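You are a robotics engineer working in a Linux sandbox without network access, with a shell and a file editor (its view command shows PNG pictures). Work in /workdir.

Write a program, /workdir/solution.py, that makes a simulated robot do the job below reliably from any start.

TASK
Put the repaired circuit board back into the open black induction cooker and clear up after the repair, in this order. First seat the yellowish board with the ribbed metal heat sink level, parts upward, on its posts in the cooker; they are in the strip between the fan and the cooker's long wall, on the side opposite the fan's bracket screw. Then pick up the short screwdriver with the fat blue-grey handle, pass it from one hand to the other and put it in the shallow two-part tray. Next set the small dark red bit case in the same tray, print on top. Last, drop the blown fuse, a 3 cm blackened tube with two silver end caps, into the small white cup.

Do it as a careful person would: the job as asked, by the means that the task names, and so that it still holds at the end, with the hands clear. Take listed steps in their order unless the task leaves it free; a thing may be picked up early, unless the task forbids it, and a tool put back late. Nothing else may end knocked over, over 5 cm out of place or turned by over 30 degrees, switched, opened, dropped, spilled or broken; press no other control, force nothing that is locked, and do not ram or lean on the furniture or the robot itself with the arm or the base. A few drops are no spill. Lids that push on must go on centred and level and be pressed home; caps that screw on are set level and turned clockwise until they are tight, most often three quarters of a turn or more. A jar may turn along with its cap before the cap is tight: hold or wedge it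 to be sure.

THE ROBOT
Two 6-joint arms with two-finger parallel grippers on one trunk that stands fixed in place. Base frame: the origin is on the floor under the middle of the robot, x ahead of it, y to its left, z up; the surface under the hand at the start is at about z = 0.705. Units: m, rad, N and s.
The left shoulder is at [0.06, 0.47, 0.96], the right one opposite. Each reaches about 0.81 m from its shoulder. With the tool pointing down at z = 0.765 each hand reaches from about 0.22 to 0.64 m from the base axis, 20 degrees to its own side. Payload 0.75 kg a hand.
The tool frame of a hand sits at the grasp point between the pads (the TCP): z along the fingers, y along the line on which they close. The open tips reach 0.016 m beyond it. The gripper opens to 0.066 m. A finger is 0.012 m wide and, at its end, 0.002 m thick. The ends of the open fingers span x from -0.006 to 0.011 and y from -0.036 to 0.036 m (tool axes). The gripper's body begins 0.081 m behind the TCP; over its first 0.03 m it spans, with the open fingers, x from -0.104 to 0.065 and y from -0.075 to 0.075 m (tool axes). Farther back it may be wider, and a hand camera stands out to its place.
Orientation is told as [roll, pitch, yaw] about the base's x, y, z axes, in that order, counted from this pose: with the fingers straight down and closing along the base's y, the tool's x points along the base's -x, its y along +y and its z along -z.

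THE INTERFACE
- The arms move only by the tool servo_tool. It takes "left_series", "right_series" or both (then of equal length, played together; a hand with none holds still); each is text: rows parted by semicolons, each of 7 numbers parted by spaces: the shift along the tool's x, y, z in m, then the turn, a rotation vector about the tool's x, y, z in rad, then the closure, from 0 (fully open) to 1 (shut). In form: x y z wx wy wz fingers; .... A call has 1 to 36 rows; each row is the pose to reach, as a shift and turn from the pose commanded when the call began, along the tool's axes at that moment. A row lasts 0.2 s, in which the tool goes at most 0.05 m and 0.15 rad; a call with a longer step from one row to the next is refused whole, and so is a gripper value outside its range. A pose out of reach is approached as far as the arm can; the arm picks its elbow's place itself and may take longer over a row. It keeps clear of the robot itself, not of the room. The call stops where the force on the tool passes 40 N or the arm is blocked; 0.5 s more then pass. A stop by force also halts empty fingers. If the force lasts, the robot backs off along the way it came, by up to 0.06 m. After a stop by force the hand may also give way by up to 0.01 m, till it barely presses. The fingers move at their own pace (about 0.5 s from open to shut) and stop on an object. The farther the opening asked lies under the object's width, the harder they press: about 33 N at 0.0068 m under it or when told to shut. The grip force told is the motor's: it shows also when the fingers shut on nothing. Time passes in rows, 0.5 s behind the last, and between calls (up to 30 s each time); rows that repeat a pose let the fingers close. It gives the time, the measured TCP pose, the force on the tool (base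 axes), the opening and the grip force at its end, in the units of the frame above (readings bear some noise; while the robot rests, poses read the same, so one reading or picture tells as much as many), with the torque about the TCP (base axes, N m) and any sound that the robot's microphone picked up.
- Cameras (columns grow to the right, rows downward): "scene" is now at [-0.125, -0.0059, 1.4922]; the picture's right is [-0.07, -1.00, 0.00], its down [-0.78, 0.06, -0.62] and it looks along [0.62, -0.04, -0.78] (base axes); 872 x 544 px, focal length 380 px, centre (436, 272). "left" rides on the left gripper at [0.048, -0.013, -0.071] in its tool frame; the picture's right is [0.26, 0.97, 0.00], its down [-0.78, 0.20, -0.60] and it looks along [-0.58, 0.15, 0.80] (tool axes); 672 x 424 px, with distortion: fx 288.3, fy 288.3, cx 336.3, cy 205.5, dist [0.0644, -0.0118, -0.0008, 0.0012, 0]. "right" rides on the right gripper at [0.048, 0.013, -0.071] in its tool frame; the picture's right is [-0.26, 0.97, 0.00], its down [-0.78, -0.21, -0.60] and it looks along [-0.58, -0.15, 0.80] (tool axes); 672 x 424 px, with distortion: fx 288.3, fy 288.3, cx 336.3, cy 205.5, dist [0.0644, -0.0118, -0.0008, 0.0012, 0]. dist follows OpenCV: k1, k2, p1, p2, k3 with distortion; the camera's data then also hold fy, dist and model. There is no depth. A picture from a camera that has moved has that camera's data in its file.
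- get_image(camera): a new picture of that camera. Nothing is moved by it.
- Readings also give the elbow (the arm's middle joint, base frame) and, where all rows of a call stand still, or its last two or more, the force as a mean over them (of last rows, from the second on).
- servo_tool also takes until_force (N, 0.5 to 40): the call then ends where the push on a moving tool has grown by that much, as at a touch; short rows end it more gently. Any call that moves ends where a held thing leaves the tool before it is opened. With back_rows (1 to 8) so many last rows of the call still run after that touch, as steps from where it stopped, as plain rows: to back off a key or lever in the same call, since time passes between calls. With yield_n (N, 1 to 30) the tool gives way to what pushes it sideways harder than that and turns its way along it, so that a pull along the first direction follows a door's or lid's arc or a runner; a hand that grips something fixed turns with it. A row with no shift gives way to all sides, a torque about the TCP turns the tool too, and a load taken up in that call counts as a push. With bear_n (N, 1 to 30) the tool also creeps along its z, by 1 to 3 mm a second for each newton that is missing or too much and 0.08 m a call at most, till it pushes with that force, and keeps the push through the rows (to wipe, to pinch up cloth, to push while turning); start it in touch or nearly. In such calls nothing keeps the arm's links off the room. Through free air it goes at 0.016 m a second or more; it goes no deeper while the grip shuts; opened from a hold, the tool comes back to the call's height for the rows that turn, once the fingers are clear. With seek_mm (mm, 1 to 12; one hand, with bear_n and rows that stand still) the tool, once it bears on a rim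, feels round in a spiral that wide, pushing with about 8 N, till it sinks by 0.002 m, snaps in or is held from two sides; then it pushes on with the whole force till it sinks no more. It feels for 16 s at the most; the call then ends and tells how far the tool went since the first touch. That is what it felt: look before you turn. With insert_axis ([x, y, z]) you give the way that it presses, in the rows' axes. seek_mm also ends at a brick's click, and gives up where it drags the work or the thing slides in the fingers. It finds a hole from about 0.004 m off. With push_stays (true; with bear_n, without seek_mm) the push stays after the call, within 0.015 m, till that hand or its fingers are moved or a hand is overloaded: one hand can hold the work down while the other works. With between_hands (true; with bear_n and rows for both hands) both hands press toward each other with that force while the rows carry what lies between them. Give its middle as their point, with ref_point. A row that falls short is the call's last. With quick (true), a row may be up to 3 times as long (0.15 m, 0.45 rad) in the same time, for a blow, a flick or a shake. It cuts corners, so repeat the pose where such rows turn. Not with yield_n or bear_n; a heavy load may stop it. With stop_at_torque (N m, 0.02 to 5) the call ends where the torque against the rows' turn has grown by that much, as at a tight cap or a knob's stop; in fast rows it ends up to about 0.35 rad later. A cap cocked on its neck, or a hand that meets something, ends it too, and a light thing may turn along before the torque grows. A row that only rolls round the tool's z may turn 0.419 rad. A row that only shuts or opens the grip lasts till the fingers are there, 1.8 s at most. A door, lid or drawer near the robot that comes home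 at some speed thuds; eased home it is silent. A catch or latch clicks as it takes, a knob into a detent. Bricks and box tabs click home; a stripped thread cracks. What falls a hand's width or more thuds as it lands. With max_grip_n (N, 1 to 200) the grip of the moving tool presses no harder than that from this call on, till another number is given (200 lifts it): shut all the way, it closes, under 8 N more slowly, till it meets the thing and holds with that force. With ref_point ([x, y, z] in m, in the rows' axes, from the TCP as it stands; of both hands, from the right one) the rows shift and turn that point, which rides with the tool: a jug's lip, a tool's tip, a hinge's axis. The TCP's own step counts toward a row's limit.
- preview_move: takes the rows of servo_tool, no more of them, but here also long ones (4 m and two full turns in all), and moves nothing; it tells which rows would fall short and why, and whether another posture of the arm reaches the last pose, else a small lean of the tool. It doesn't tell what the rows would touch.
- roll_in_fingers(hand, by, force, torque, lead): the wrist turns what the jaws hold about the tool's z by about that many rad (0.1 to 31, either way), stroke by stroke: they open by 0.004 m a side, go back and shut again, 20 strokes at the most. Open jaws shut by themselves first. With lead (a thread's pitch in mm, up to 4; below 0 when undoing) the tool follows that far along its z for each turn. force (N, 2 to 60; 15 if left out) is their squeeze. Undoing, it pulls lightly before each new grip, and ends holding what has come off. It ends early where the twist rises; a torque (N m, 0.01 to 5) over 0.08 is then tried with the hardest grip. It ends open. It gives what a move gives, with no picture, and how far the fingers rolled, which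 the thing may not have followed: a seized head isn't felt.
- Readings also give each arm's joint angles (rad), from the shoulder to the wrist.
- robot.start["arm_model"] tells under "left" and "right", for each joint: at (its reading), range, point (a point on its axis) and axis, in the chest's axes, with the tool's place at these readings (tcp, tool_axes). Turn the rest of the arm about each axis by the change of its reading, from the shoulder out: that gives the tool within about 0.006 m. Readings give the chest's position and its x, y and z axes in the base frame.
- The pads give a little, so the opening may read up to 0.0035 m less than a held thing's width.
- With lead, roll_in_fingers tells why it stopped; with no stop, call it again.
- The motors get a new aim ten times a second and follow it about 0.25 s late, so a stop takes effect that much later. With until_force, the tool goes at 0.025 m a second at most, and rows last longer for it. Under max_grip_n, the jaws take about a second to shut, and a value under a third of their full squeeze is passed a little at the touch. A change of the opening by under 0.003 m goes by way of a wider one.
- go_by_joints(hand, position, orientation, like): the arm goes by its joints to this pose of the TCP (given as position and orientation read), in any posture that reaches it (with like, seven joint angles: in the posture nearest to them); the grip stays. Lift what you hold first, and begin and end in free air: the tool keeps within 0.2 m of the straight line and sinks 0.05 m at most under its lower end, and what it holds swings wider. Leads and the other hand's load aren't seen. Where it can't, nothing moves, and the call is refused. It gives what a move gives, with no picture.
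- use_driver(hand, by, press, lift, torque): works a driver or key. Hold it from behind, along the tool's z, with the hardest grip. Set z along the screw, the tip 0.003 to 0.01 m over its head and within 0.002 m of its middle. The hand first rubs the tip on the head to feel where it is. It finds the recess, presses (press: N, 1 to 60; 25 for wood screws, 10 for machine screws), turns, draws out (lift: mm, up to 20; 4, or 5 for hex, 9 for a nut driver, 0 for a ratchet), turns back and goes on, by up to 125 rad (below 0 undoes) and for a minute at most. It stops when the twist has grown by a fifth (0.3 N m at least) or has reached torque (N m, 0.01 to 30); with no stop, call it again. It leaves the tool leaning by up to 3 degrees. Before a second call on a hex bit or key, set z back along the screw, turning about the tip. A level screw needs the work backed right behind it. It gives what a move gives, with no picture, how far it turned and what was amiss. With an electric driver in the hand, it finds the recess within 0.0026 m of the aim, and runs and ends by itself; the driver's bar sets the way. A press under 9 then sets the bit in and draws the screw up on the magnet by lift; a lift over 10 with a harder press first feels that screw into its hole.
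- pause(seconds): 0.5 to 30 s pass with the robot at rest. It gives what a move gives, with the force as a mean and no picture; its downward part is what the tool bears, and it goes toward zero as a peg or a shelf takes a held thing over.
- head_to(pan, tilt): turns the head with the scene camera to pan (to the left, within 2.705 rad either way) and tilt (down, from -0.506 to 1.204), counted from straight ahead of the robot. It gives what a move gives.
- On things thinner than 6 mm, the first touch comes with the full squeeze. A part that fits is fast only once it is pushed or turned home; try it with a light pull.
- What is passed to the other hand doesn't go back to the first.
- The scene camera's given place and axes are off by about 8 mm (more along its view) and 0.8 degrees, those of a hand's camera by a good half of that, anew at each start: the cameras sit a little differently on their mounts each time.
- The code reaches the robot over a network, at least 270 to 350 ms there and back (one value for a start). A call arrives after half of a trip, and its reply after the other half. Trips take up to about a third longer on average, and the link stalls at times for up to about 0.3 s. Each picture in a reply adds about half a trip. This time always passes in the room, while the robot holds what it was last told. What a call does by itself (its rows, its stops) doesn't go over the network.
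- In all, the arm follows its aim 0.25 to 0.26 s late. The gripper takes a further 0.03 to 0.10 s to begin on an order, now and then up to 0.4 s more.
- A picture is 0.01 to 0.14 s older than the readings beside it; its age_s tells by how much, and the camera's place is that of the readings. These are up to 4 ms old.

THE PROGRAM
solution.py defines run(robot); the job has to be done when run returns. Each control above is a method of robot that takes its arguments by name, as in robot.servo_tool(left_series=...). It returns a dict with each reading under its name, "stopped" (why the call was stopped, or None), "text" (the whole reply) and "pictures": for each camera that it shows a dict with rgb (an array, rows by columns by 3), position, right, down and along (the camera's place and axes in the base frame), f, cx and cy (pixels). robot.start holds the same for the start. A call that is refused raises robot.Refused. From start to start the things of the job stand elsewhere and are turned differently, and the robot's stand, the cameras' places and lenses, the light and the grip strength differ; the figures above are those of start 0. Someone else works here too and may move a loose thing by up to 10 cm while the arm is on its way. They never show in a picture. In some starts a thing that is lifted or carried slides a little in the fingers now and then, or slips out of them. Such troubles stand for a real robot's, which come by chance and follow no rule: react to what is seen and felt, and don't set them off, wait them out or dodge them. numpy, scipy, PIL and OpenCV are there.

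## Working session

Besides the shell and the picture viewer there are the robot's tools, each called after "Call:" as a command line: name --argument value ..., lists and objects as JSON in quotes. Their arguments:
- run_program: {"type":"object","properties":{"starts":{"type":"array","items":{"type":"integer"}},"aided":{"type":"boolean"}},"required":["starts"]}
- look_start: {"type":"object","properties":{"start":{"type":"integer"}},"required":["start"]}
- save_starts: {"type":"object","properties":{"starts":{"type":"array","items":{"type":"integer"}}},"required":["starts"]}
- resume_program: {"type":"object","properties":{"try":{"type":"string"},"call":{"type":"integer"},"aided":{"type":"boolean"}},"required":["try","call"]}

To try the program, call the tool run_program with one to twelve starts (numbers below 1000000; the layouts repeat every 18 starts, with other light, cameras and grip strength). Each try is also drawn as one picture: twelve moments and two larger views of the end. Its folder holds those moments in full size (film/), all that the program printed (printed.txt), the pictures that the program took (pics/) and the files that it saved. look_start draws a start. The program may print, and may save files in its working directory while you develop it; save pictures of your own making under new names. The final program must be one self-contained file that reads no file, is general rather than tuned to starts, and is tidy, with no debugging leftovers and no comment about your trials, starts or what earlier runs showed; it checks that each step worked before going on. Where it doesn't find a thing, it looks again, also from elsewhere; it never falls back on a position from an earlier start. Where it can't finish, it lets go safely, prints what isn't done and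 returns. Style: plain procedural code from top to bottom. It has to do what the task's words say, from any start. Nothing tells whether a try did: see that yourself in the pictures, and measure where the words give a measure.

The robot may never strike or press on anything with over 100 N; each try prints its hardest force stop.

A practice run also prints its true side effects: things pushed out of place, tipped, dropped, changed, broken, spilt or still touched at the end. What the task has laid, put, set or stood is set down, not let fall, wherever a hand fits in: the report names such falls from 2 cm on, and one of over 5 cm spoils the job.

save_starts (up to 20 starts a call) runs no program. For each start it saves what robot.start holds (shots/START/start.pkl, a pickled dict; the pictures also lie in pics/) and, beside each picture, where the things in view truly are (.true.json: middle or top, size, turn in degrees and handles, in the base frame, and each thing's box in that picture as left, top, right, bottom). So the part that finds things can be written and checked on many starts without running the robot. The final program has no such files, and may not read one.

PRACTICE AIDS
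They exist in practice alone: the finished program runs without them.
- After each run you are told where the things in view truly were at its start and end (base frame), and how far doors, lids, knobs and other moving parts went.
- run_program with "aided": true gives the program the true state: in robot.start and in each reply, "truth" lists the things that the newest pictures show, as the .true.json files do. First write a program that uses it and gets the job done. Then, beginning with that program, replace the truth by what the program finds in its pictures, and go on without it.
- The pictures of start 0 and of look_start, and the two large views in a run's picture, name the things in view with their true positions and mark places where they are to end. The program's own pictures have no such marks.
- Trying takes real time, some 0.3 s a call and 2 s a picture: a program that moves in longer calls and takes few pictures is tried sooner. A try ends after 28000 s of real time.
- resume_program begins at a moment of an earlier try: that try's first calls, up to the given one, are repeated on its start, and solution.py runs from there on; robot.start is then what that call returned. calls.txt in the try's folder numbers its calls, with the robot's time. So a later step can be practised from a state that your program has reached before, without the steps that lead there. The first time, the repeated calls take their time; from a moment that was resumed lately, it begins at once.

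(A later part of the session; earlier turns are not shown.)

```bash
cd /workdir; cat src/d_find.py src/e_look.py
```

```text
# ---------------------------------------------------------------- what things look like

def lathe(*rings, axis=2):
    """Points of a round body from (place on the axis, radius) pairs in mm."""
    angles = np.arange(20) * np.pi / 10
    points = [[radius * np.cos(a), radius * np.sin(a), place] for place, radius in rings for a in angles]
    return np.roll(points, axis - 2, axis=1) / 1000


def model(name, symmetry, level, parts, patches=(), wobble=(0.005, 0.005)):
    """A thing made of convex parts (points, colour) and of patches that have no sharp outline.

    Flat parts are markings on the others. Symmetry is how often it looks alike in a turn, 0 if
    round. Level is the usual height of its origin over the bench, wobble its likely tilt about x and y.
    """
    shapes, colours = zip(*parts, *patches)
    return Record(name=name, symmetry=symmetry, shapes=shapes, colours=colours, sharp=len(parts),
                  level=TABLE_HEIGHT + level, wobble=wobble, radius=norm(np.concatenate(shapes), axis=1).max())


TABLE_HEIGHT = 0.705
TAN, DARK = (180, 150, 98), (46, 50, 52)
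WHITE, SHADED, STEEL, CAPACITOR = (210, 205, 185), (155, 152, 135), (140, 143, 140), (66, 66, 62)

COOKER = model("cooker", 1, 0.03, [(box([-141, 141], [-184, 184], [-30, 4]), (55, 55, 55)),
                             (lathe((-2, 14)) + MARKS[7] * [1, 1, 0], WHITE)])
LAMP = model("lamp", 0, 0.325, [(lathe((-35, 85), (10, 75), (55, 42)), (25, 91, 140))])
BOARD = model("board", 1, 0.04, [(box([-85, 85], [-41, 41], [-1.6, 0]), (170, 145, 75)),
                           (box([13, 83], [-5, 39], [0, 24.6]), (130, 128, 118)),
                           (box([14.5, 40.7], [-39.5, -8.3], [0, 24]), CAPACITOR),
                           (box([57.5, 81.8], [-39.4, -10.1], [0, 24]), CAPACITOR),
                           (box([-79.7, -40.6], [-33.5, -10.2], [0, 23.6]), CAPACITOR)],
              [(lathe((0, 14), (11, 14)) + [-0.002, -0.025, 0], (100, 60, 25))], wobble=(0.05, 0.05))
SCREWDRIVER = model("screwdriver", 1, 0.012,
                    [(lathe((-44, 6), (-38, 9), (-22, 10.3), (8, 8), (14, 5.5), axis=0), (50, 66, 78)),
                     (lathe((14, 4), (31, 4), axis=0), (42, 46, 47)),
                     (lathe((31, 2.5), (43, 2.3), axis=0), STEEL)], wobble=(0.001, 0.03))
FUSE = model("fuse", 2, 0.01, [(lathe((-9, 2.8), (9, 2.8), axis=0), (54, 54, 48)),
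                         *[(np.r_[box([9 * end, 15.5 * end], [-2.6, 2.6], [1]), box([9 * end, 15.5 * end], [-1, 1], [3])],
                            STEEL) for end in (1, -1)]], wobble=(0.001, 0.3))
CASE = model("bit case", 2, 0.016, [(np.r_[box([-30, 30], [-15, 15], [-14, -1]), box([-29, 29], [-14, 14], [-16, 0])],
                              (90, 45, 48))],
             [(box([-15, 15], [-3.5, 3.5], [0]), (160, 130, 128))])
TRAY = model("tray", 2, 0.022, [(box([-74, 74], [-48, 48], [-22, 0]), SHADED), (box([-75, 75], [-49, 49], [0]), WHITE),
                         *[(box([2 * side, 72 * side], [-46, 46], [0]), SHADED) for side in (1, -1)]],
             [(box([12 * side, 62 * side], [-36, 36], [-8]), WHITE) for side in (1, -1)])
CUP = model("cup", 0, 0.05, [(lathe((-50, 22), (0, 29)), (120, 125, 118)), (lathe((0, 29.5)), WHITE),
                       (lathe((0, 27)), (130, 138, 130))])


# ---------------------------------------------------------------- finding things

OPPONENTS = np.float32([[0.6, 1.5, 0.8], [0.6, 0, -1.6], [0.6, -1.5, 0.8]])
TONE_WEIGHTS = np.float32([0.5, 1.6, 2.5])
# How much an offset in brightness, or in a hue, counts against a match.
TONE_OFFSETS = [0.03, 0.25, 0.1]


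def tones(colours):
    """Brightness and two hues, to which light and colour cast only add a constant."""
    return np.log(np.float32(colours) + 18) @ OPPONENTS * TONE_WEIGHTS


def painted(thing, eye, flatten, size):
    """A square picture of the parts' numbers, counted from 1; flatten says where a point falls."""
    image = np.zeros((size, size), np.uint8)
    depths = [norm(shape - eye, axis=1).max() * np.ptp(shape, axis=0).all() for shape in thing.shapes]
    for k in np.argsort(np.negative(depths), kind="stable"):
        outline = cv2.convexHull(np.int32(flatten(thing.shapes[k]) * 16))
        cv2.fillConvexPoly(image, outline, int(k + 1), shift=4)
    return image


def shrunk(image):
    """A third of the size, with the middle kept."""
    return cv2.blur(np.float32(image), (5, 5))[::3, ::3]


def pattern_of(thing, yaw, eye, size, cell, ground):
    """The turned thing's tones as the eye sees them in the plane of its origin, and their weights."""
    def flatten(points):
        points = carry(turn(z=yaw), points)
        return 3 * size + 3 / cell * (eye + (points - eye) * eye[2] / (eye[2] - points[:, 2:]))[:, :2]

    parts = painted(thing, carry(turn(z=-yaw), eye), flatten, 6 * size + 1)
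    around = cv2.dilate(parts, cv2.getStructuringElement(cv2.MORPH_ELLIPSE, (15, 15)))
    return tones(shrunk(np.array([ground, *thing.colours])[parts])), shrunk(0.3 * (parts > 0) + 0.7 * (around > 0))


def search(thing, views, plane, reach, yaws, ground, cell):
    """Poses with their origin in this plane where the thing matches, best first, with scores up to 1."""
    def summed(layer, kernel):
        return cv2.filter2D(layer, -1, kernel)[size:-size, size:-size]

    size, steps = int(1.35 * thing.radius / cell) + 4, round(reach / cell)
    grid = plane_grid(plane, (size + steps) * cell, cell / 3)
    shared, total, cover = np.zeros((3, len(yaws), 2 * steps + 1, 2 * steps + 1))
    for view in views:
        seen = np.float32(visible(view, grid[::3, ::3]))
        picture = tones(shrunk(sample(view.image, project(view, grid)))) * seen[..., None]
        layers = np.dstack([seen, picture, (picture**2).sum(2)])
        for k, yaw in enumerate(yaws):
            pattern, weight = pattern_of(thing, yaw, (inv(plane) @ view.pose)[:3, 3], size, cell, ground)
            mean = (pattern * weight[..., None]).sum((0, 1)) / weight.sum()
            pattern -= mean
            count, *sums, squares = np.moveaxis(summed(layers, weight), 2, 0)
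            count = np.maximum(count, 1)
            cover[k] = np.maximum(cover[k], count / weight.sum())
            power = weight * (pattern**2).sum(2)
            total[k] += squares + 0.9 * summed(seen, power) + 0.1 * power.sum()
            for c, offset in enumerate(TONE_OFFSETS):
                shown = summed(seen, weight * pattern[..., c])
                shared[k] += 2 * (summed(picture[..., c], weight * pattern[..., c]) - shown * sums[c] / count)
                total[k] += (offset * (sums[c] - shown - mean[c] * count)**2 - sums[c]**2 - shown**2) / count
    scores = shared / total * np.sqrt(cover)
    best = scores.max(0)
    peaks = sorted(np.argwhere(best == cv2.dilate(best, np.ones((9, 9)))), key=lambda at: -best[tuple(at)])
    return [(best[y, x], plane @ twist([(x - steps) * cell, (y - steps) * cell, 0, 0, 0, yaws[scores[:, y, x].argmax()]]))
            for y, x in peaks[:4]]


def matches(thing, views, plane, reach, ground, swing=np.pi):
    """Search coarsely, then finely round the best places."""
    cell = np.clip(thing.radius / 16, 0.0016, 0.012)
    swing = min(swing, np.pi / thing.symmetry) if thing.symmetry else 0
    found = search(thing, views, plane, reach, np.linspace(-swing, swing, 2 * int(swing / 0.17) + 1), ground, cell)
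    yaws = np.linspace(-0.12, 0.12, 7) if swing else [0]
    return [search(thing, views, pose, 2 * cell, yaws, ground, cell * 0.6)[0]
            for score, pose in found if score >= found[0][0] - 0.22]


def outline_of(thing, pose, view, ground):
    """Visible points of the parts' outlines, with their normals in the picture, colour steps and parts."""
    def flatten(points):
        local = carry(to_camera, points)
        return 500 + 300 * np.clip(local[:, :2] / np.maximum(local[:, 2:], 0.005), -20, 20)

    to_camera = inv(view.pose) @ pose
    parts = painted(thing, inv(to_camera)[:3, 3], flatten, 1000)
    palette = np.array([ground, *thing.colours]) @ OPPONENTS
    found = []
    for k, shape in enumerate(thing.shapes[:thing.sharp], 1):
        ring = shape[cv2.convexHull(np.float32(flatten(shape)), returnPoints=False).ravel()]
        ring = np.r_[ring, ring[:1]]
        way = np.r_[0, np.cumsum(norm(np.diff(ring, axis=0), axis=1))]
        marks = np.arange(0, way[-1], max(thing.radius / 30, 0.001))
        points, ahead = [np.transpose([np.interp(marks + d, way, c, period=way[-1]) for c in ring.T])
                         for d in (0, 0.0001)]
        normals = (flatten(ahead) - flatten(points))[:, ::-1] * [1, -1]
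        normals /= norm(normals, axis=1, keepdims=True) + 1e-9
        inside, outside = [parts[tuple(np.clip(flatten(points) + d * normals + 0.5, 0, 999).astype(int).T[::-1])]
                           for d in (-1.2, 2)]
        steps = palette[outside] - palette[k]
        good = (inside == k) & (norm(steps, axis=1) > 25) & visible(view, carry(pose, points))
        found.append(np.c_[points, normals, steps, inside][good])
    found = np.concatenate(found)
    return Record(view=view, points=found[:, :3], normals=found[:, 3:5], steps=found[:, 5:8], parts=found[:, 8])


def add_edges(outline, pose, reach):
    """Give each point of an outline the pixel of the likeliest edge near it, and that edge's clearness."""
    view, normals, steps = outline.view, outline.normals[:, None], outline.steps
    offsets = np.arange(-2 * reach - 1, 2 * reach + 1.01, 0.25)
    lines = project(view, carry(pose, outline.points))[:, None] + normals * offsets[:, None]
    profile = sum(sample(view.image, lines + normals[..., ::-1] * [d, -d]) for d in (-1, 0, 1)) / 3 @ OPPONENTS
    rise = np.einsum("nsc,nc->ns", profile[:, 6:] - profile[:, :-6], steps) / (steps**2).sum(1, keepdims=True)
    peaks = (rise[:, 1:-1] >= rise[:, 2:]) & (rise[:, 1:-1] >= rise[:, :-2])
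    clearness = np.clip(rise[:, 1:-1] * peaks, 0, 1)
    best = np.arange(len(lines)), (clearness * np.exp(-(offsets[4:-4] / reach)**2 / 2)).argmax(1)
    outline.pixels, outline.clearness = lines[:, 4:-4][best], np.clip(clearness[best] * 4 - 0.2, 0, 1)
    return outline


def refine(thing, views, pose, leeway, ground, reaches=(4, 3, 2, 1.5, 1.5)):
    """Fit the thing's outlines to the edges; leeway is how far each of the pose's six numbers may be off.

    Returns a score up to 1, which is low where any part lacks its edges, and the pose.
    """
    def misses(change):
        moved = pose @ twist(change * leeway)
        return np.concatenate([((project(o.view, carry(moved, o.points)) - o.pixels) * o.normals).sum(1)
                               for o in outlines])

    def misfit(change):
        miss = misses(change)
        return np.r_[miss * np.sqrt(clearness / (1 + (3 * miss / reach)**2)**0.75), change]

    change, fitted = np.zeros(6), pose
    for reach in reaches:
        outlines = [outline_of(thing, fitted, view, ground) for view in views]
        outlines = [add_edges(outline, fitted, reach) for outline in outlines if len(outline.points)]
        if not outlines:
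            return 0.0, pose
        clearness = np.concatenate([outline.clearness for outline in outlines])
        change = least_squares(misfit, change, method="lm", xtol=1e-3).x
        fitted = pose @ twist(change * leeway)
    hits, parts = clearness * (abs(misses(change)) < 1.3), np.concatenate([o.parts for o in outlines])
    shares = [(hits[parts == k].sum() + 0.4) / ((parts == k).sum() + 2) for k in np.unique(parts)]
    return np.exp(np.mean(np.log(shares))) * len(hits) / (len(hits) + 10), fitted


def ground_at(job, thing, place):
    """The colour that a thing at this place is seen against."""
    if job.cooker is None:
        return DARK if thing is LAMP else TAN
    if thing is not TRAY and in_tray(job, place):
        return WHITE
    return DARK if (abs(carry(inv(job.cooker), place)[:2]) < [0.14, 0.185]).all() else TAN


def in_tray(job, place):
    tray = job.last_seen.get(TRAY.name)
    return tray is not None and (abs(carry(inv(tray), place)[:2]) < [0.072, 0.046]).all()


def judge(thing, views, start, leeway, ground):
    """Refine a pose and score it by both colours and edges."""
    edges, pose = refine(thing, views, start, np.array(leeway), ground)
    colours, _ = search(thing, views, pose, 0, [0], ground, max(thing.radius / 27, 0.0008))[0]
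    return (colours + edges) / 2, pose


def fits_near(job, thing, views, plane, reach, swing=np.pi):
    """Scored poses of the thing near a place, best first."""
    leeway = [0.003, 0.003, 0.002, *thing.wobble, 0.05]
    starts, fits = [], []
    for ground in {ground_at(job, thing, place) for place in plane_grid(plane, reach, reach).reshape(-1, 3)}:
        starts += [(score, pose) for score, pose in matches(thing, views, plane, reach, ground, swing)
                   if reach < 0.05 or ground_at(job, thing, pose[:3, 3]) == ground]
    for _, start in sorted(starts, key=lambda found: -found[0]):
        if all(norm(start[:3, 3] - pose[:3, 3]) > 0.004 for _, pose in fits):
            fits.append(judge(thing, views, start, leeway, ground_at(job, thing, start[:3, 3])))
    return sorted(fits, key=lambda fit: -fit[0]) or [(0.0, plane)]


# ---------------------------------------------------------------- looking for things

FOUND, LIKELY = 0.43, 0.3


def get_bearings(job):
    """Find cooker and lamp with the scene camera, then calibrate both arms on the cooker."""
    clear_the_view(job)
    for pan, tilt in [(0.0, 0.95), (0.15, 0.85), (-0.15, 1.05)]:
        take_reading(job, job.robot.head_to(pan=pan, tilt=tilt))
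        job.scene = take_view(job)
        score, cooker = fits_near(job, COOKER, [job.scene], shift(0.45, 0.05, BOSS_HEIGHT), 0.2, swing=0.7)[0]
        if score > LIKELY:
            break
    else:
        raise Trouble("the cooker was not found")
    job.lamp = fits_near(job, LAMP, [job.scene], shift(0.7, -0.1, LAMP.level), 0.25)[0][1][:3, 3]
    begin_calibration(job, shift(*cooker[:2, 3], BOSS_HEIGHT) @ turn(z=heading(cooker[:3, 0])))
    for arm in job.arms.values():
        views = []
        for pose in survey_poses(job, arm):
            travel(job, arm, pose)
            views.append(take_view(job, arm))
        for least_score in (14, 6):
            marks = sum(calibrate(job, view, least_score) for view in views)
        if marks < 10:
            raise Trouble(f"the {arm.name} arm could not be calibrated")
        park(job, arm)


def crossing(sightings, level):
    """Where lines of sight (view, pose) meet, drawn weakly toward a height."""
    rows, targets = [[0, 0, 0.05]], [0.05 * level]
    for view, pose in sightings:
        ray = pose[:3, 3] - view.pose[:3, 3]
        across = np.eye(3) - np.outer(ray, ray) / (ray @ ray)
        rows += list(across)
        targets += list(across @ pose[:3, 3])
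    return np.linalg.lstsq(rows, targets, rcond=None)[0]


def sight(job, arm, thing, place, yaws):
    """Look at a place from two sides. Returns the thing's pose if it is near there."""
    distance = 0.17 + 0.6 * thing.radius
    first = look_at(job, arm, place, yaws[0], distance)
    calibrate(job, first)
    score, pose = fits_near(job, thing, [first], shift(*place), 0.12)[0]
    if score < LIKELY:
        return None
    second = look_at(job, arm, pose[:3, 3], yaws[1], distance)
    calibrate(job, second)
    aim_view(first)
    _, again = fits_near(job, thing, [second], pose, 0.03, swing=0.4)[0]
    centre = crossing([(first, pose), (second, again)], place[2])
    if abs(centre[2] - thing.level) < 0.006:
        centre[2] = thing.level
    score, pose = fits_near(job, thing, [first, second], placed(pose, centre), 0.006, swing=0.2)[0]
    job.views = [first, second]
    return pose if score > FOUND and TABLE_HEIGHT - 0.002 < pose[2, 3] < TABLE_HEIGHT + 0.08 else None


def places_to_look(job, arm, thing):
    """Where the thing may be, likeliest first."""
    if thing.name in job.last_seen:
        yield job.last_seen[thing.name][:3, 3]
    if thing in (TRAY, CASE, CUP):
        plane = shift(job.cooker[0, 3] + 0.06, job.cooker[1, 3] + 0.15 * arm.side, thing.level)
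        yield from [pose[:3, 3] for _, pose in fits_near(job, thing, [job.scene], plane, 0.26)[:3]]
    for x, y in [(0, 0.09), (0.08, 0.09), (-0.06, 0), (0.06, -0.08), (-0.04, 0.25), (0.1, 0.25), (0.2, 0.05)]:
        yield np.r_[carry(job.cooker, [x, y * arm.side, 0])[:2], thing.level]


def find(job, arm, thing):
    """Look for the thing until it is found, the second time from other sides."""
    park(job, other(job, arm))
    if not arm.load and arm.closure:
        set_fingers(job, arm, FULL_OPENING)
    for yaws in ([0.1, -1.3 * arm.side], [-0.8 * arm.side, 0.7 * arm.side]):
        for place in places_to_look(job, arm, thing):
            try:
                pose = sight(job, arm, thing, place, yaws)
            except OutOfReach:
                continue
            if pose is not None:
                job.last_seen[thing.name] = pose
                return pose
    raise Trouble(f"the {thing.name} was not found")


def confirm(job, arm, thing):
    """Look from where the hand is whether the thing is still in its place. Returns its pose afresh."""
    score, pose = fits_near(job, thing, [take_view(job, arm)], job.last_seen[thing.name], 0.008, swing=0.2)[0]
    if score < LIKELY:
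        raise Setback(f"the {thing.name} is no longer where it was")
    job.last_seen[thing.name] = pose
    return pose
```

```bash
cd /workdir; cat src/f_hold.py src/g_steps.py src/h_run.py
```

```text
# ---------------------------------------------------------------- taking hold and letting go

def grip_at(tips, yaw, lean):
    """A hand pose with its fingertips at a point, turned by yaw and leaning about its closing line."""
    return shift(*tips) @ turn(z=yaw) @ DOWN @ turn(y=-lean) @ shift(0, 0, -TIP)


def workable(job, arm, pose):
    """Whether the hand can come down to this pose from above."""
    return feasible(job, arm, pose) and feasible(job, arm, raised(pose, 0.055))


def take_hold(job, arm, thing, grip, width, force=200):
    set_fingers(job, arm, 0, force)
    least = max(width - 0.006, 0.0015)
    if not least < arm.opening < width + 0.004:
        raise Setback(f"the {arm.name} hand missed the {thing.name}")
    arm.load = Record(thing=thing, pose=inv(grip), least_opening=least)


def pick(job, arm, thing, grip, width, opening, force=200):
    """Close the hand on a thing, at a grip given in the thing's frame, looking on the way down."""
    pose = job.last_seen[thing.name]
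    set_fingers(job, arm, opening)
    travel(job, arm, raised(pose @ grip, 0.055), within=0.006)
    pose = confirm(job, arm, thing)
    move(job, arm, raised(pose @ grip, 0.022), within=0.003, pace=0.012)
    pose = confirm(job, arm, thing)
    move(job, arm, raised(pose @ grip, 0.007), within=0.0013, pace=0.008)
    touch_down(job, arm, pose @ grip)
    take_hold(job, arm, thing, grip, width, force)


def carry_to(job, arm, pose, **options):
    """Bring the held thing to a pose."""
    move(job, arm, pose @ inv(arm.load.pose), **options)


def lift(job, arm, height):
    move(job, arm, raised(where(arm), height), within=0.01, pace=0.01)


def let_go(job, arm, wider):
    """Open the fingers by so much and draw them back."""
    if arm.load:
        job.last_seen[arm.load.thing.name] = where(arm) @ arm.load.pose
    arm.load = None
    set_fingers(job, arm, arm.opening + wider)
    move(job, arm, where(arm) @ shift(0, 0, -0.025), pace=0.008)
    lift(job, arm, 0.03)


def finger_points(opening):
    """Points along the edges of the fingers' ends, in the tool's axes."""
    edges = np.linspace(FINGER[0][:4], FINGER[0][4:], 15)[:11].reshape(-1, 3) + [0, opening / 2, 0]
    return np.r_[edges, edges * [1, -1, 1]]


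# ---------------------------------------------------------------- room on the bench and in the tray

CELL = 0.001
TRAY_FLOOR = -0.019


def clutter(views, plane, half, background):
    """Which cells round a pose's origin differ from the colour that most background cells have."""
    grid = plane_grid(plane, half, CELL)
    odd, shown = np.zeros((2, *grid.shape[:2]))
    for view in views:
        seen, picture = visible(view, grid), tones(sample(view.image, project(view, grid)))
        if (seen & background).any():
            change = picture - np.median(picture[seen & background], axis=0)
            odd += seen & ((change[..., 0] < -0.55) | (change[..., 2] > 0.7))
            shown += seen
    return odd > 0.4 * np.maximum(shown, 1)


def room_map(free):
    """For each cell the distance to the nearest one that is not free; negative inside those."""
    inside, outside = [cv2.distanceTransform(np.uint8(cells), cv2.DIST_L2, 5) for cells in (free, ~free)]
    return (inside - outside) * CELL


def room_at(room, points):
    cells = np.clip(np.round(points[..., :2] / CELL).astype(int) + len(room) // 2, 0, len(room) - 1)
    return room[cells[..., 1], cells[..., 0]]


def survey_tray(job, arm):
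    """Find the tray, and map the room between its walls and beside what lies in or over it."""
    tray = find(job, arm, TRAY)
    x, y, _ = np.moveaxis(abs(plane_grid(np.eye(4), 0.11, CELL)), 2, 0)
    inside = (0.002 < x) & (x < 0.072) & (y < 0.046)
    taken = clutter(job.views, tray @ shift(0, 0, -0.003), 0.11, inside) & inside
    taken = cv2.morphologyEx(np.uint8(taken), cv2.MORPH_OPEN, np.ones((2, 2))) > 0
    job.tray_room = room_map(inside), room_map(~taken)


def tray_place(job, arm, thing, grips, rolls, opening):
    """The best way to lay a thing in the tray: its pose in the tray's frame, and the grip."""
    def merits(spots, points):
        points = spots[:, None] + points
        return np.minimum(room_at(walls, points).min(1), 0.007), np.minimum(room_at(others, points).min(1), 0.006)

    tray, (walls, others) = job.last_seen[TRAY.name], job.tray_room
    corners, fingers = np.concatenate(thing.shapes), finger_points(opening)
    filled = np.concatenate([corners * [share, 1, 0] for share in np.linspace(0, 1, 9)])
    footprint = np.unique(np.round(filled / 0.002), axis=0) * 0.002
    ways = []
    for yaw, side in product(np.arange(36) * np.pi / 18, (1, -1)):
        spots = box(side * np.arange(17, 58, 2), np.arange(-24, 25, 2), [0])
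        body = np.array(merits(spots, carry(turn(z=yaw), footprint)))
        best = [k for k in np.argsort(-2 * body[0] - body[1] - room_at(walls, spots) / 50)[:80] if body[0, k] > 0]
        for grip, roll in product(grips, rolls) if best else ():
            pose = turn(z=yaw) @ turn(x=roll)
            ends = carry(pose @ grip, fingers)
            height = TRAY_FLOOR - min(corners[:, 2].min(), ends[:, 2].min() - 0.001)
            from_walls, from_others = np.minimum(body[:, best], merits(spots[best], ends[ends[:, 2] + height < 0.004]))
            merit = 2 * from_walls + from_others - 0.012 * tilt_of(pose @ grip @ DOWN)**2 - 0.008 * roll**2
            ways.append((merit.max(), shift(*spots[best][merit.argmax(), :2], height) @ pose, grip))
    for _, place, grip in sorted(ways, key=lambda way: -way[0]):
        if workable(job, arm, tray @ place @ grip):
            return place, grip
    raise OutOfReach(f"the {arm.name} hand cannot reach the tray")


def lay_in_tray(job, arm, rolls):
    """Set the held thing down in the tray, which is sought again if it has been moved."""
    thing = arm.load.thing
    for _ in range(4):
        place, _ = tray_place(job, arm, thing, [inv(arm.load.pose)], rolls, arm.opening + 0.004)
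        travel(job, arm, raised(job.last_seen[TRAY.name] @ place, 0.055) @ inv(arm.load.pose), within=0.006)
        try:
            goal = confirm(job, arm, TRAY) @ place
        except Setback:
            survey_tray(job, arm)
            continue
        carry_to(job, arm, raised(goal, 0.028), within=0.002, pace=0.012)
        take_view(job, arm)
        carry_to(job, arm, raised(goal, 0.006), within=0.0015, pace=0.008)
        touch_down(job, arm, raised(goal, -0.001) @ inv(arm.load.pose))
        take_view(job, arm)
        let_go(job, arm, 0.008)
        take_view(job, arm)
        return
    raise Trouble("the tray does not stay in place")


# ---------------------------------------------------------------- the steps
# Each step looks first. It returns True if its thing is in place, and otherwise has one go at it.

# The board on its posts, in the cooker's frame, with the heat sink toward the fan's end.
SEAT = shift(0.0855, -0.072, -0.0184) @ turn(z=-np.pi / 2)


def board_grip(job, pose, seat):
    """An arm and a grip on the middle capacitor that serve both where the board is and on its posts."""
    for lean, hand in product(np.arange(0.1, 0.8, 0.05), ("right", "left")):
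        arm, grip = job.arms[hand], grip_at([0.0276, -0.017, 0.013], np.pi / 2, lean)
        if workable(job, arm, pose @ grip) and workable(job, arm, seat @ grip):
            return arm, grip
    raise OutOfReach("the board is out of reach")


def feel_board(job, arm):
    """Measure how the board lies in the hand."""
    take_reading(job, job.robot.pause(seconds=0.5))
    score, pose = judge(BOARD, [take_view(job, arm)], where(arm) @ arm.load.pose, [0.003] * 3 + [0.05] * 3, DARK)
    if score > LIKELY:
        arm.load.pose = inv(where(arm)) @ pose


def seat_board(job):
    pose = find(job, job.board_arm, BOARD)
    seat = job.cooker @ SEAT
    miss = step_to(seat, pose)
    if (abs(miss) < [0.006, 0.006, 0.003, 0.04, 0.025, 0.06]).all():
        return True
    arm, grip = board_grip(job, pose, seat)
    job.board_arm = arm
    park(job, other(job, arm))
    pick(job, arm, BOARD, grip, 0.026, 0.036)
    lift(job, arm, max(seat[2, 3] + 0.05 - pose[2, 3], 0.015))
    for height, within in [(0.05, 0.003), (0.036, 0.0015), (0.02, 0.0012), (0.006, 0.0012)]:
        carry_to(job, arm, raised(seat, height), within=within, pace=0.008)
        feel_board(job, arm)
    touch_down(job, arm, raised(seat, -0.002) @ inv(arm.load.pose))
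    let_go(job, arm, 0.008)
    return False


def handover_pose(job, grip):
    """Where the screwdriver is passed on: the left hand's pose, and the right one's for this grip."""
    left, right = job.arms["left"], job.arms["right"]
    for yaw, x, z in product([0.15, 0.35, -0.05, 0.55], [0.37, 0.33, 0.41], [0.825, 0.85]):
        pose = shift(x, 0.02, z) @ turn(z=yaw)
        giver, taker = pose @ turn(x=-1.15) @ inv(left.load.pose), pose @ turn(x=1.15) @ grip
        if all(feasible(job, arm, hand @ shift(0, 0, -back), lowest=0.775)
               for arm, hand in ((left, giver), (right, taker)) for back in (0, 0.07)):
            return giver, taker
    raise OutOfReach("the hands cannot meet")


def hand_over(job, grip):
    left, right = job.arms["left"], job.arms["right"]
    giver, taker = handover_pose(job, grip)
    set_fingers(job, right, 0.04)
    travel(job, left, giver, within=0.003)
    travel(job, right, taker @ shift(0, 0, -0.09), within=0.006)
    for back in (0.06, 0.03, 0):
        take_view(job, right), take_view(job, left)
        taker = where(left) @ left.load.pose @ turn(x=2.3) @ grip
        move(job, right, taker @ shift(0, 0, -back), within=0.0015 + back / 20, pace=0.01)
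    take_hold(job, right, SCREWDRIVER, grip, 0.02)
    take_view(job, right)
    left.load = None
    set_fingers(job, left, 0.036)
    move(job, left, where(left) @ shift(0, 0, -0.08), within=0.01, pace=0.012)
    take_view(job, right), take_view(job, left)
    park(job, left)


def stow_screwdriver(job):
    left, right = job.arms["left"], job.arms["right"]
    if job.passed:
        return in_tray(job, find(job, right, SCREWDRIVER)[:3, 3])
    survey_tray(job, right)
    rolls = np.arange(-3, 4) * 0.15
    grips = [grip_at([-0.024 + 0.009 * np.sin(lean), 0, -0.009], 0, lean) for lean in np.arange(5) * 0.13]
    _, second_grip = tray_place(job, right, SCREWDRIVER, grips, rolls, 0.024)
    pose = find(job, left, SCREWDRIVER)
    pick(job, left, SCREWDRIVER, grip_at([0.006, 0, -0.006], 0, 0), 0.016, 0.032)
    take_view(job, left)
    carry_to(job, left, raised(pose @ shift(0.012, 0, 0), 0.006), pace=0.004)
    lift(job, left, 0.07)
    take_view(job, left)
    hand_over(job, second_grip)
    job.passed = True
    lay_in_tray(job, right, rolls)
    return False


def stow_case(job):
    arm = job.arms["right"]
    pose = find(job, arm, CASE)
    if in_tray(job, pose[:3, 3]):
        return True
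    survey_tray(job, arm)
    grips = [grip_at([0.006 * np.sin(lean), 0, -0.011], yaw, lean) for lean in np.arange(5) * 0.13 for yaw in (0, np.pi)]
    grips = [grip for grip in grips if workable(job, arm, pose @ grip)]
    _, grip = tray_place(job, arm, CASE, grips, [0], 0.034)
    pick(job, arm, CASE, grip, 0.03, 0.042)
    lift(job, arm, 0.06)
    take_view(job, arm)
    lay_in_tray(job, arm, [0])
    return False


def cup_pose(job, arm):
    """The hand's pose that holds the fuse lowest in the cup, clear of its wall."""
    cup = job.last_seen[CUP.name][:3, 3]
    points = np.r_[finger_points(0.011), carry(arm.load.pose, np.concatenate(FUSE.shapes))]
    ways = []
    for yaw, forward, sideways in product(np.arange(-5, 3) * 0.3, np.arange(8) * 0.1, [0, 0.15, 0.3]):
        axes = hand_axes(yaw * arm.side, forward, sideways * arm.side)
        for depth in np.arange(0.025, -0.015, -0.005):
            turned = carry(axes, points) - [0, 0, depth]
            low = turned[turned[:, 2] < 0.003]
            middle = (low.min(0) + low.max(0)) / 2 * [1, 1, 0]
            if (norm((low - middle)[:, :2], axis=1) < 0.023 + 0.14 * low[:, 2]).all():
                pose = placed(axes, cup - middle - [0, 0, depth])
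                if workable(job, arm, pose):
                    ways.append((depth - 0.01 * (forward**2 + sideways**2) - 0.001 * abs(yaw + 0.6), pose))
                break
    if not ways:
        raise OutOfReach("the cup is out of reach")
    return max(ways, key=lambda way: way[0])[1]


def bin_fuse(job):
    arm = job.arms["left"]
    find(job, arm, CUP)
    pose = find(job, arm, FUSE)
    along = 0.004 * np.sign(pose[2, 0]) if abs(pose[2, 0]) > 0.12 else 0
    grips = [grip_at([along, 0, -0.0035], yaw, lean) for lean in (0, 0.15, -0.15, 0.3) for yaw in (0, np.pi)]
    grip = min((grip for grip in grips if workable(job, arm, pose @ grip)),
               key=lambda grip: abs(joints_for(arm, pose @ grip)[5]))
    pick(job, arm, FUSE, grip, 0.006, 0.015, force=15)
    take_view(job, arm)
    lift(job, arm, 0.075)
    take_view(job, arm)
    travel(job, arm, raised(cup_pose(job, arm), 0.06), within=0.005)
    confirm(job, arm, CUP)
    goal = cup_pose(job, arm)
    move(job, arm, raised(goal, 0.04), within=0.002)
    move(job, arm, goal, within=0.002, pace=0.008)
    take_view(job, arm)
    let_go(job, arm, 0.008)
    take_view(job, arm)
    set_fingers(job, arm, FULL_OPENING)
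    for yaw in (-2.7, -1.3, 0):
        look_at(job, arm, job.last_seen[CUP.name][:3, 3] - [0, 0, 0.03], yaw, 0.17)
    return True


# ---------------------------------------------------------------- the job

STEPS = [(seat_board, "seating the board"), (stow_screwdriver, "passing the screwdriver into the tray"),
         (stow_case, "setting the bit case in the tray"), (bin_fuse, "dropping the fuse into the cup")]


def see_through(job, step):
    """Repeat a step until it finds its work done."""
    for _ in range(6):
        try:
            if step(job):
                return
        except Setback as setback:
            print(f"Starting the step again: {setback}.")
            for arm in job.arms.values():
                if not arm.load and where(arm)[2, 3] < 0.8:
                    let_go(job, arm, 0.006)
    raise Trouble("it did not work in six goes")


def run(robot):
    job = set_up(robot)
    job.board_arm, job.passed = job.arms["right"], False
    get_bearings(job)
    for step, name in STEPS:
        see_through(job, step)
    for arm in job.arms.values():
        park(job, arm)
```

```bash
cd /workdir; ls dev; cat dev/hook.py dev/full.py dev/mk.sh dev/ld.py dev/s2.py dev/p1.py
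```

```text
L.pkl
a1.py
a2.py
a3.py
a4.py
a5.py
a6.py
base.py
c1.py
c2.py
c3.py
c4.py
c5.py
c6.py
cal_start0.pkl
cal_start29.pkl
cal_start4.pkl
cal_start49.pkl
cal_start8.pkl
exp1.py
exp2.py
f1.py
f2.py
f3.py
f4.py
f5.py
f6.py
f7.py
f8.py
f9.py
feat.pkl
fits.pkl
full.py
h1.py
hook.py
ld.py
m0.png
m1.png
map0.pkl
map1.pkl
mk.sh
mont.py
p1.py
p2.py
plan1.py
plan2.py
pnp.py
pnp_start0.pkl
pnp_start29.pkl
pnp_start4.pkl
pnp_start49.pkl
pnp_start8.pkl
s2.py
sfm.pkl
sfm.py
sfm2.py
show.py
t1.py
t10.py
t2.py
t3.py
t4.py
t5.py
t6.py
t7.py
t8.py
t9.py
tab.py
tools.py
tour_solution.py
v.png
v1.png
v2.png


# ======================= dev hooks
import pickle as _pk, time as _time
DEV = Record(views=[], moves=[], truth={}, job=None, notes=[], calls=0)
def _truth(r):
    for t in (r.get('truth') or []): DEV.truth[t['name']] = t
_take_view, _follow, _set_up = take_view, follow, set_up
def set_up(robot):
    DEV.job = _set_up(robot); _truth(robot.start)
    get = robot.get_image
    def get_image(**k):
        r = get(**k); _truth(r); DEV.now = {t['name']: t for t in (r.get('truth') or [])}; return r
    try: robot.get_image = get_image
    except Exception as e: print('no hook', e)
    return DEV.job
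def take_view(job, arm=None):
    v = _take_view(job, arm); v.n = len(DEV.views); v.truth = dict(getattr(DEV, 'now', {}))
    v.loads = {h: (a.load.thing.name, a.load.pose.copy()) for h, a in job.arms.items() if a.load}; v.errors = {h: a.error.copy() for h, a in job.arms.items()}; v.cooker = job.cooker
    v.state = {h: (a.q.copy(), a.opening) for h, a in job.arms.items()}
    v.jpg = cv2.imencode('.jpg', np.uint8(v.image)[:, :, ::-1], [cv2.IMWRITE_JPEG_QUALITY, 98, cv2.IMWRITE_JPEG_SAMPLING_FACTOR, cv2.IMWRITE_JPEG_SAMPLING_FACTOR_444])[1]
    DEV.views.append(v); return v
def follow(job, arm, path, free=True):
    q = arm.q.copy(); s = _follow(job, arm, path, free)
    DEV.moves.append((arm.name, len(path), q, path[-1], arm.q.copy(), joint_angles(arm, arm.command), arm.sag.copy(), s, len(DEV.views)))
    if s: print('stop:', s[:110])
    return s
def keep():
    vs = [{k: (x.name if k == 'arm' and x else x) for k, x in vars(v).items() if k not in ('image', 'hands')} for v in DEV.views]
    j = DEV.job
    for a in j.arms.values(): a.load = None
    _pk.dump(dict(views=vs, moves=DEV.moves, truth=DEV.truth, arms=j.arms, cooker=j.cooker, lamp=j.lamp, notes=DEV.notes, last=j.last_seen, true=true_cooker()), open('log.pkl', 'wb'))
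NAMES = {'board': ('cooker circuit board', -0.0117), 'screwdriver': ('stubby screwdriver', 0), 'fuse': ('blackened fuse', 0), 'bit case': ('dark red bit case', 0.008), 'tray': ('sorting tray', 0.011), 'cup': ('parts washing cup', 0.025)}
def true_cooker():
    T = DEV.truth
    if not hasattr(DEV, 'ck'):
        c = np.array(T['induction cooker base']['centre']) if 'induction cooker base' in T else DEV.job.cooker[:3, 3]
        DEV.ck = shift(0.4026 + round((c[0] - 0.4) / 0.05) * 0.05, 0.084 + round((c[1] - 0.084) / 0.05) * 0.05, 0.735) @ turn(z=np.radians(2))
    return DEV.ck
def versus(thing, pose):
    n, dz = NAMES[thing.name]; t = getattr(DEV, 'now', {}).get(n)
    if not t or pose is None: return '[?]'
    P = DEV.job.cooker @ inv(true_cooker()) @ shift(*t['centre']) @ turn(z=np.radians(t['yaw'])) @ shift(0, 0, dz)
    s = 360 / thing.symmetry if thing.symmetry else 1e-9
    return '[%.1f %.1f %.1f %.0f t%d]' % (*((pose - P)[:3, 3] * 1e3), (np.degrees(heading(pose[:3, 0]) - heading(P[:3, 0])) + s / 2) % s - s / 2, t['tilt'])
def mm(six): return '(%.1f %.1f %.1f|%.1f %.1f %.1f)' % (*(six[:3] * 1e3), *np.degrees(six[3:]))
_fits_near = fits_near
def fits_near(job, thing, views, plane, reach, swing=np.pi):
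    F = _fits_near(job, thing, views, plane, reach, swing)
    DEV.notes.append(('fit', thing.name, [v.n for v in views], plane, reach, F, [v.pose for v in views]))
    if thing.name in NAMES and getattr(DEV, 'loud', 0): print(' fit', thing.name, [v.n for v in views], *['%.2f' % f[0] for f in F[:2]], versus(thing, F[0][1]))
    return F
_run, _see, _take_hold, _tray_place = run, see_through, take_hold, tray_place
T0 = _time.time()
def see_through(job, step):
    print('== %s v%d %.0fs cpu %.0f' % (step.__name__, len(DEV.views), _time.time() - T0, _time.process_time())); _see(job, step)
def take_hold(job, arm, thing, grip, width, force=200):
    try: _take_hold(job, arm, thing, grip, width, force)
    finally: print(' hold', arm.name[0], thing.name, 'v%d open %.1f' % (len(DEV.views), arm.opening * 1e3))
def tray_place(job, arm, thing, grips, rolls, opening):
    W = _tray_place(job, arm, thing, grips, rolls, opening); p, g = W; DEV.notes.append(('place', thing.name, job.tray_room, p, g, opening))
    print(' place', '%.0f %.0f %.0f yaw %.0f roll %.2f lean %.2f' % (*p[:3, 3] * 1e3, np.degrees(heading(p[:3, 0])), np.arcsin(p[2, 1]), tilt_of(g @ DOWN))); return W
def run(robot):
    DEV.loud = 1
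    try: _run(robot); take_view(DEV.job)
    except Trouble as e: print('TROUBLE', e); take_view(DEV.job)
    finally: keep(); print('%.0fs cpu %.0f' % (_time.time() - T0, _time.process_time()))
#!/bin/bash
cd /workdir; cat src/[a-y]_*.py dev/hook.py $1 > solution.py; python -c "import ast;ast.parse(open('/workdir/solution.py').read())"
import glob,pickle,sys,os,time
exec(''.join(open(f).read() for f in sorted(glob.glob('/workdir/src/[a-y]_*.py'))))
np.set_printoptions(precision=2,suppress=True,linewidth=200)
def load(run):
    d=pickle.load(open(glob.glob(f'/workdir/runs/{run}/log.pkl')[0],'rb'))
    job=Record(robot=None,arms=d['arms'],cooker=d['cooker'],lamp=d['lamp'],sightings=[]); V=[]
    for v in d['views']:
        v=Record(**v); v.arm=job.arms[v.arm] if v.arm else None; v.image=np.float32(cv2.imdecode(v.jpg,1)[:,:,::-1]); v.tag=getattr(v,'tag',''); V.append(v)
    return job,V,d
def reaim(job,v):
    v.hands=[(job.arms[h],q,o) for h,(q,o) in v.state.items()]
    aim_view(v)
def bgr(v,g=1): return np.ascontiguousarray(np.uint8(255*(np.clip(v.image if hasattr(v,'image') else v,0,255)/255)**g)[:,:,::-1])
def tile(ims,cols,path='/workdir/dev/v.png',scale=1):
    ims=list(ims); H=max(i.shape[0] for i in ims); W=max(i.shape[1] for i in ims)
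    ims=[cv2.copyMakeBorder(i,0,H-i.shape[0],0,W-i.shape[1],0) for i in ims]
    while len(ims)%cols: ims.append(0*ims[0])
    out=np.vstack([np.hstack(ims[i:i+cols]) for i in range(0,len(ims),cols)])
    cv2.imwrite(path,cv2.resize(out,None,fx=scale,fy=scale,interpolation=cv2.INTER_AREA if scale<1 else cv2.INTER_CUBIC))
def label(im,t): cv2.putText(im,str(t),(3,16),0,0.55,(0,255,255),2); return im
def loadcal(name):
    d=pickle.load(open(f'/workdir/dev/cal_{name}.pkl','rb'))
    job=Record(robot=None,arms=d['arms'],cooker=d['cooker'],lamp=d['lamp'],sightings=[]); V=[]
    for v in d['views']:
        v=Record(**v); v.arm=job.arms[v.arm] if v.arm else None; v.image=np.float32(cv2.imdecode(v.jpg,1)[:,:,::-1]); v.tag=getattr(v,'tag',''); reaim(job,v); V.append(v)
    return job,V,d
def rect(v,pose,hx,hy,cell,g=0.7,grid=0.01):
    xs=np.arange(-hx,hx,cell); ys=np.arange(hy,-hy,-cell); x,y=np.meshgrid(xs,ys)
    im=bgr(cv2.remap(v.image,np.float32(project(v,carry(pose,np.dstack([x,y,0*x])))),None,cv2.INTER_CUBIC),g)
    if grid:
        for a in np.arange(-20,21)*grid:
            if abs(a)<hx: cv2.putText(im,'%d'%round(a*1e3),(int((a+hx)/cell)-8,im.shape[0]-3),0,0.35,(0,255,255))
            for b in np.arange(-20,21)*grid:
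                if abs(a)<hx and abs(b)<hy: cv2.drawMarker(im,(int(round((a+hx)/cell)),int(round((hy-b)/cell))),(0,255,0),cv2.MARKER_CROSS,3)
    return im
def tpose(job,d,n,dz=0):
    t=d['truth'][n]; return job.cooker@inv(d['true'])@shift(*t['centre'])@turn(z=np.radians(t['yaw']))@shift(0,0,dz)
exec(open('/workdir/dev/ld.py').read())
ims=[]
for r in sys.argv[1].split(','):
    job,V,d=load(r); ims+=[label(bgr(V[k],0.8)[:424,:672],k) for k in eval(sys.argv[2]) if k<len(V)]
cols=int(sys.argv[3]); tile(ims,cols,scale=min(1,2.4/cols))
exec(open('/workdir/dev/ld.py').read())
import json
job,V,d=load('009_start0'); L,R=job.arms['left'],job.arms['right']; job.last_seen={}
x,y,_=np.moveaxis(abs(plane_grid(np.eye(4),0.11,CELL)),2,0); inside=(0.002<x)&(x<0.072)&(y<0.046); job.tray_room=room_map(inside),room_map(x<1)
for s in (0,1,4,6,8,12,17):
    T={}
    for f in glob.glob(f'/workdir/shots/{s}/pics/*.true.json'):
        for t in json.load(open(f))['things']: T[t['name']]=t
    c=np.array(T['cooker circuit board']['centre'])-[0.048,-0.113,0]; job.lamp=c+[0.207,-0.316,0.3]
    P=lambda n,dz: shift(*T[n]['centre'])@shift(0,0,dz)@turn(z=np.radians(T[n]['yaw']))
    job.last_seen={'tray':P('sorting tray',0.011),'cup':P('parts washing cup',0.025)}; t=time.time(); o='%2d'%s
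    def show(th,p,g,op):
        pts=np.r_[carry(p,np.concatenate(th.shapes)),[q for q in carry(p@g,finger_points(op)) if q[2]<0.004]]
        return ' | %3.0f %3.0f %3.0f yaw %4.0f roll %5.2f lean %.2f room %.0f'%(*p[:3,3]*1e3,np.degrees(heading((job.last_seen['tray']@p)[:3,0])),np.arcsin(p[2,1]),tilt_of(g@DOWN),1e3*room_at(job.tray_room[0],pts).min())
    try:
        grips=[grip_at([-0.024+0.009*np.sin(l),0,-0.009],0,l) for l in np.arange(5)*0.13]
        p,g=tray_place(job,R,SCREWDRIVER,grips,np.arange(-3,4)*0.15,0.024); o+=show(SCREWDRIVER,p,g,0.024)
        L.load=Record(pose=inv(grip_at([0.006,0,-0.006],0,0))); handover_pose(job,g)
        pose=P('dark red bit case',0.008); grips=[grip_at([0.006*np.sin(l),0,-0.011],yaw,l) for l in np.arange(5)*0.13 for yaw in (0,np.pi)]
        p,g=tray_place(job,R,CASE,[g for g in grips if workable(job,R,pose@g)],[0],0.034); o+=show(CASE,p,g,0.034)
        L.load=Record(pose=inv(grip_at([-0.004,0,-0.0035],0,0))); q=cup_pose(job,L); o+=' | cup %.0f lean %.2f'%(1e3*(q[2,3]-0.755),tilt_of(q@DOWN))
        o+=' %s'%workable(job,L,P('stubby screwdriver',0)@grip_at([0.006,0,-0.006],0,0))
    except Trouble as e: o+=' '+str(e)
    print(o,'%.0fs'%(time.time()-t))
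```

```bash
cd /workdir; sed -i 's/np.arange(5) \* 0.13/np.arange(7) * 0.12/g' src/g_steps.py; sed -i 's/np.arange(5)\*0.13/np.arange(7)*0.12/g' dev/p1.py; timeout 300 python dev/p1.py; dev/mk.sh dev/full.py
```

```text
 0 |  43   2  -9 yaw  -30 roll  0.00 lean 0.00 room 5 |  37  -2  -3 yaw  -20 roll  0.00 lean 0.00 room 8 | cup -10 lean 0.10 True 5s
 1 | -39  -4  -5 yaw  -27 roll  0.30 lean 0.00 room 4 |  35   2  -3 yaw  163 roll  0.00 lean 0.24 room 7 | cup -10 lean 0.00 True 5s
 4 | -39  -4  -5 yaw -123 roll  0.30 lean 0.00 room 4 the right hand cannot reach the tray 4s
 6 |  43   2  -9 yaw  -30 roll  0.00 lean 0.00 room 5 |  37  -2  -3 yaw  -20 roll  0.00 lean 0.00 room 8 | cup 10 lean 0.67 True 4s
 8 | -43  -2  -9 yaw  -32 roll  0.00 lean 0.00 room 5 | -37  -2  -3 yaw  158 roll  0.00 lean 0.12 room 7 | cup 5 lean 0.43 True 6s
12 | -31  -2  -9 yaw  -62 roll  0.00 lean 0.00 room 5 | -37   0  -3 yaw   98 roll  0.00 lean 0.12 room 9 | cup 0 lean 0.34 True 4s
17 |  39   4  -5 yaw  -42 roll  0.30 lean 0.00 room 4 | -37   0  -3 yaw  -22 roll  0.00 lean 0.24 room 7 | cup -5 lean 0.20 True 5s
```

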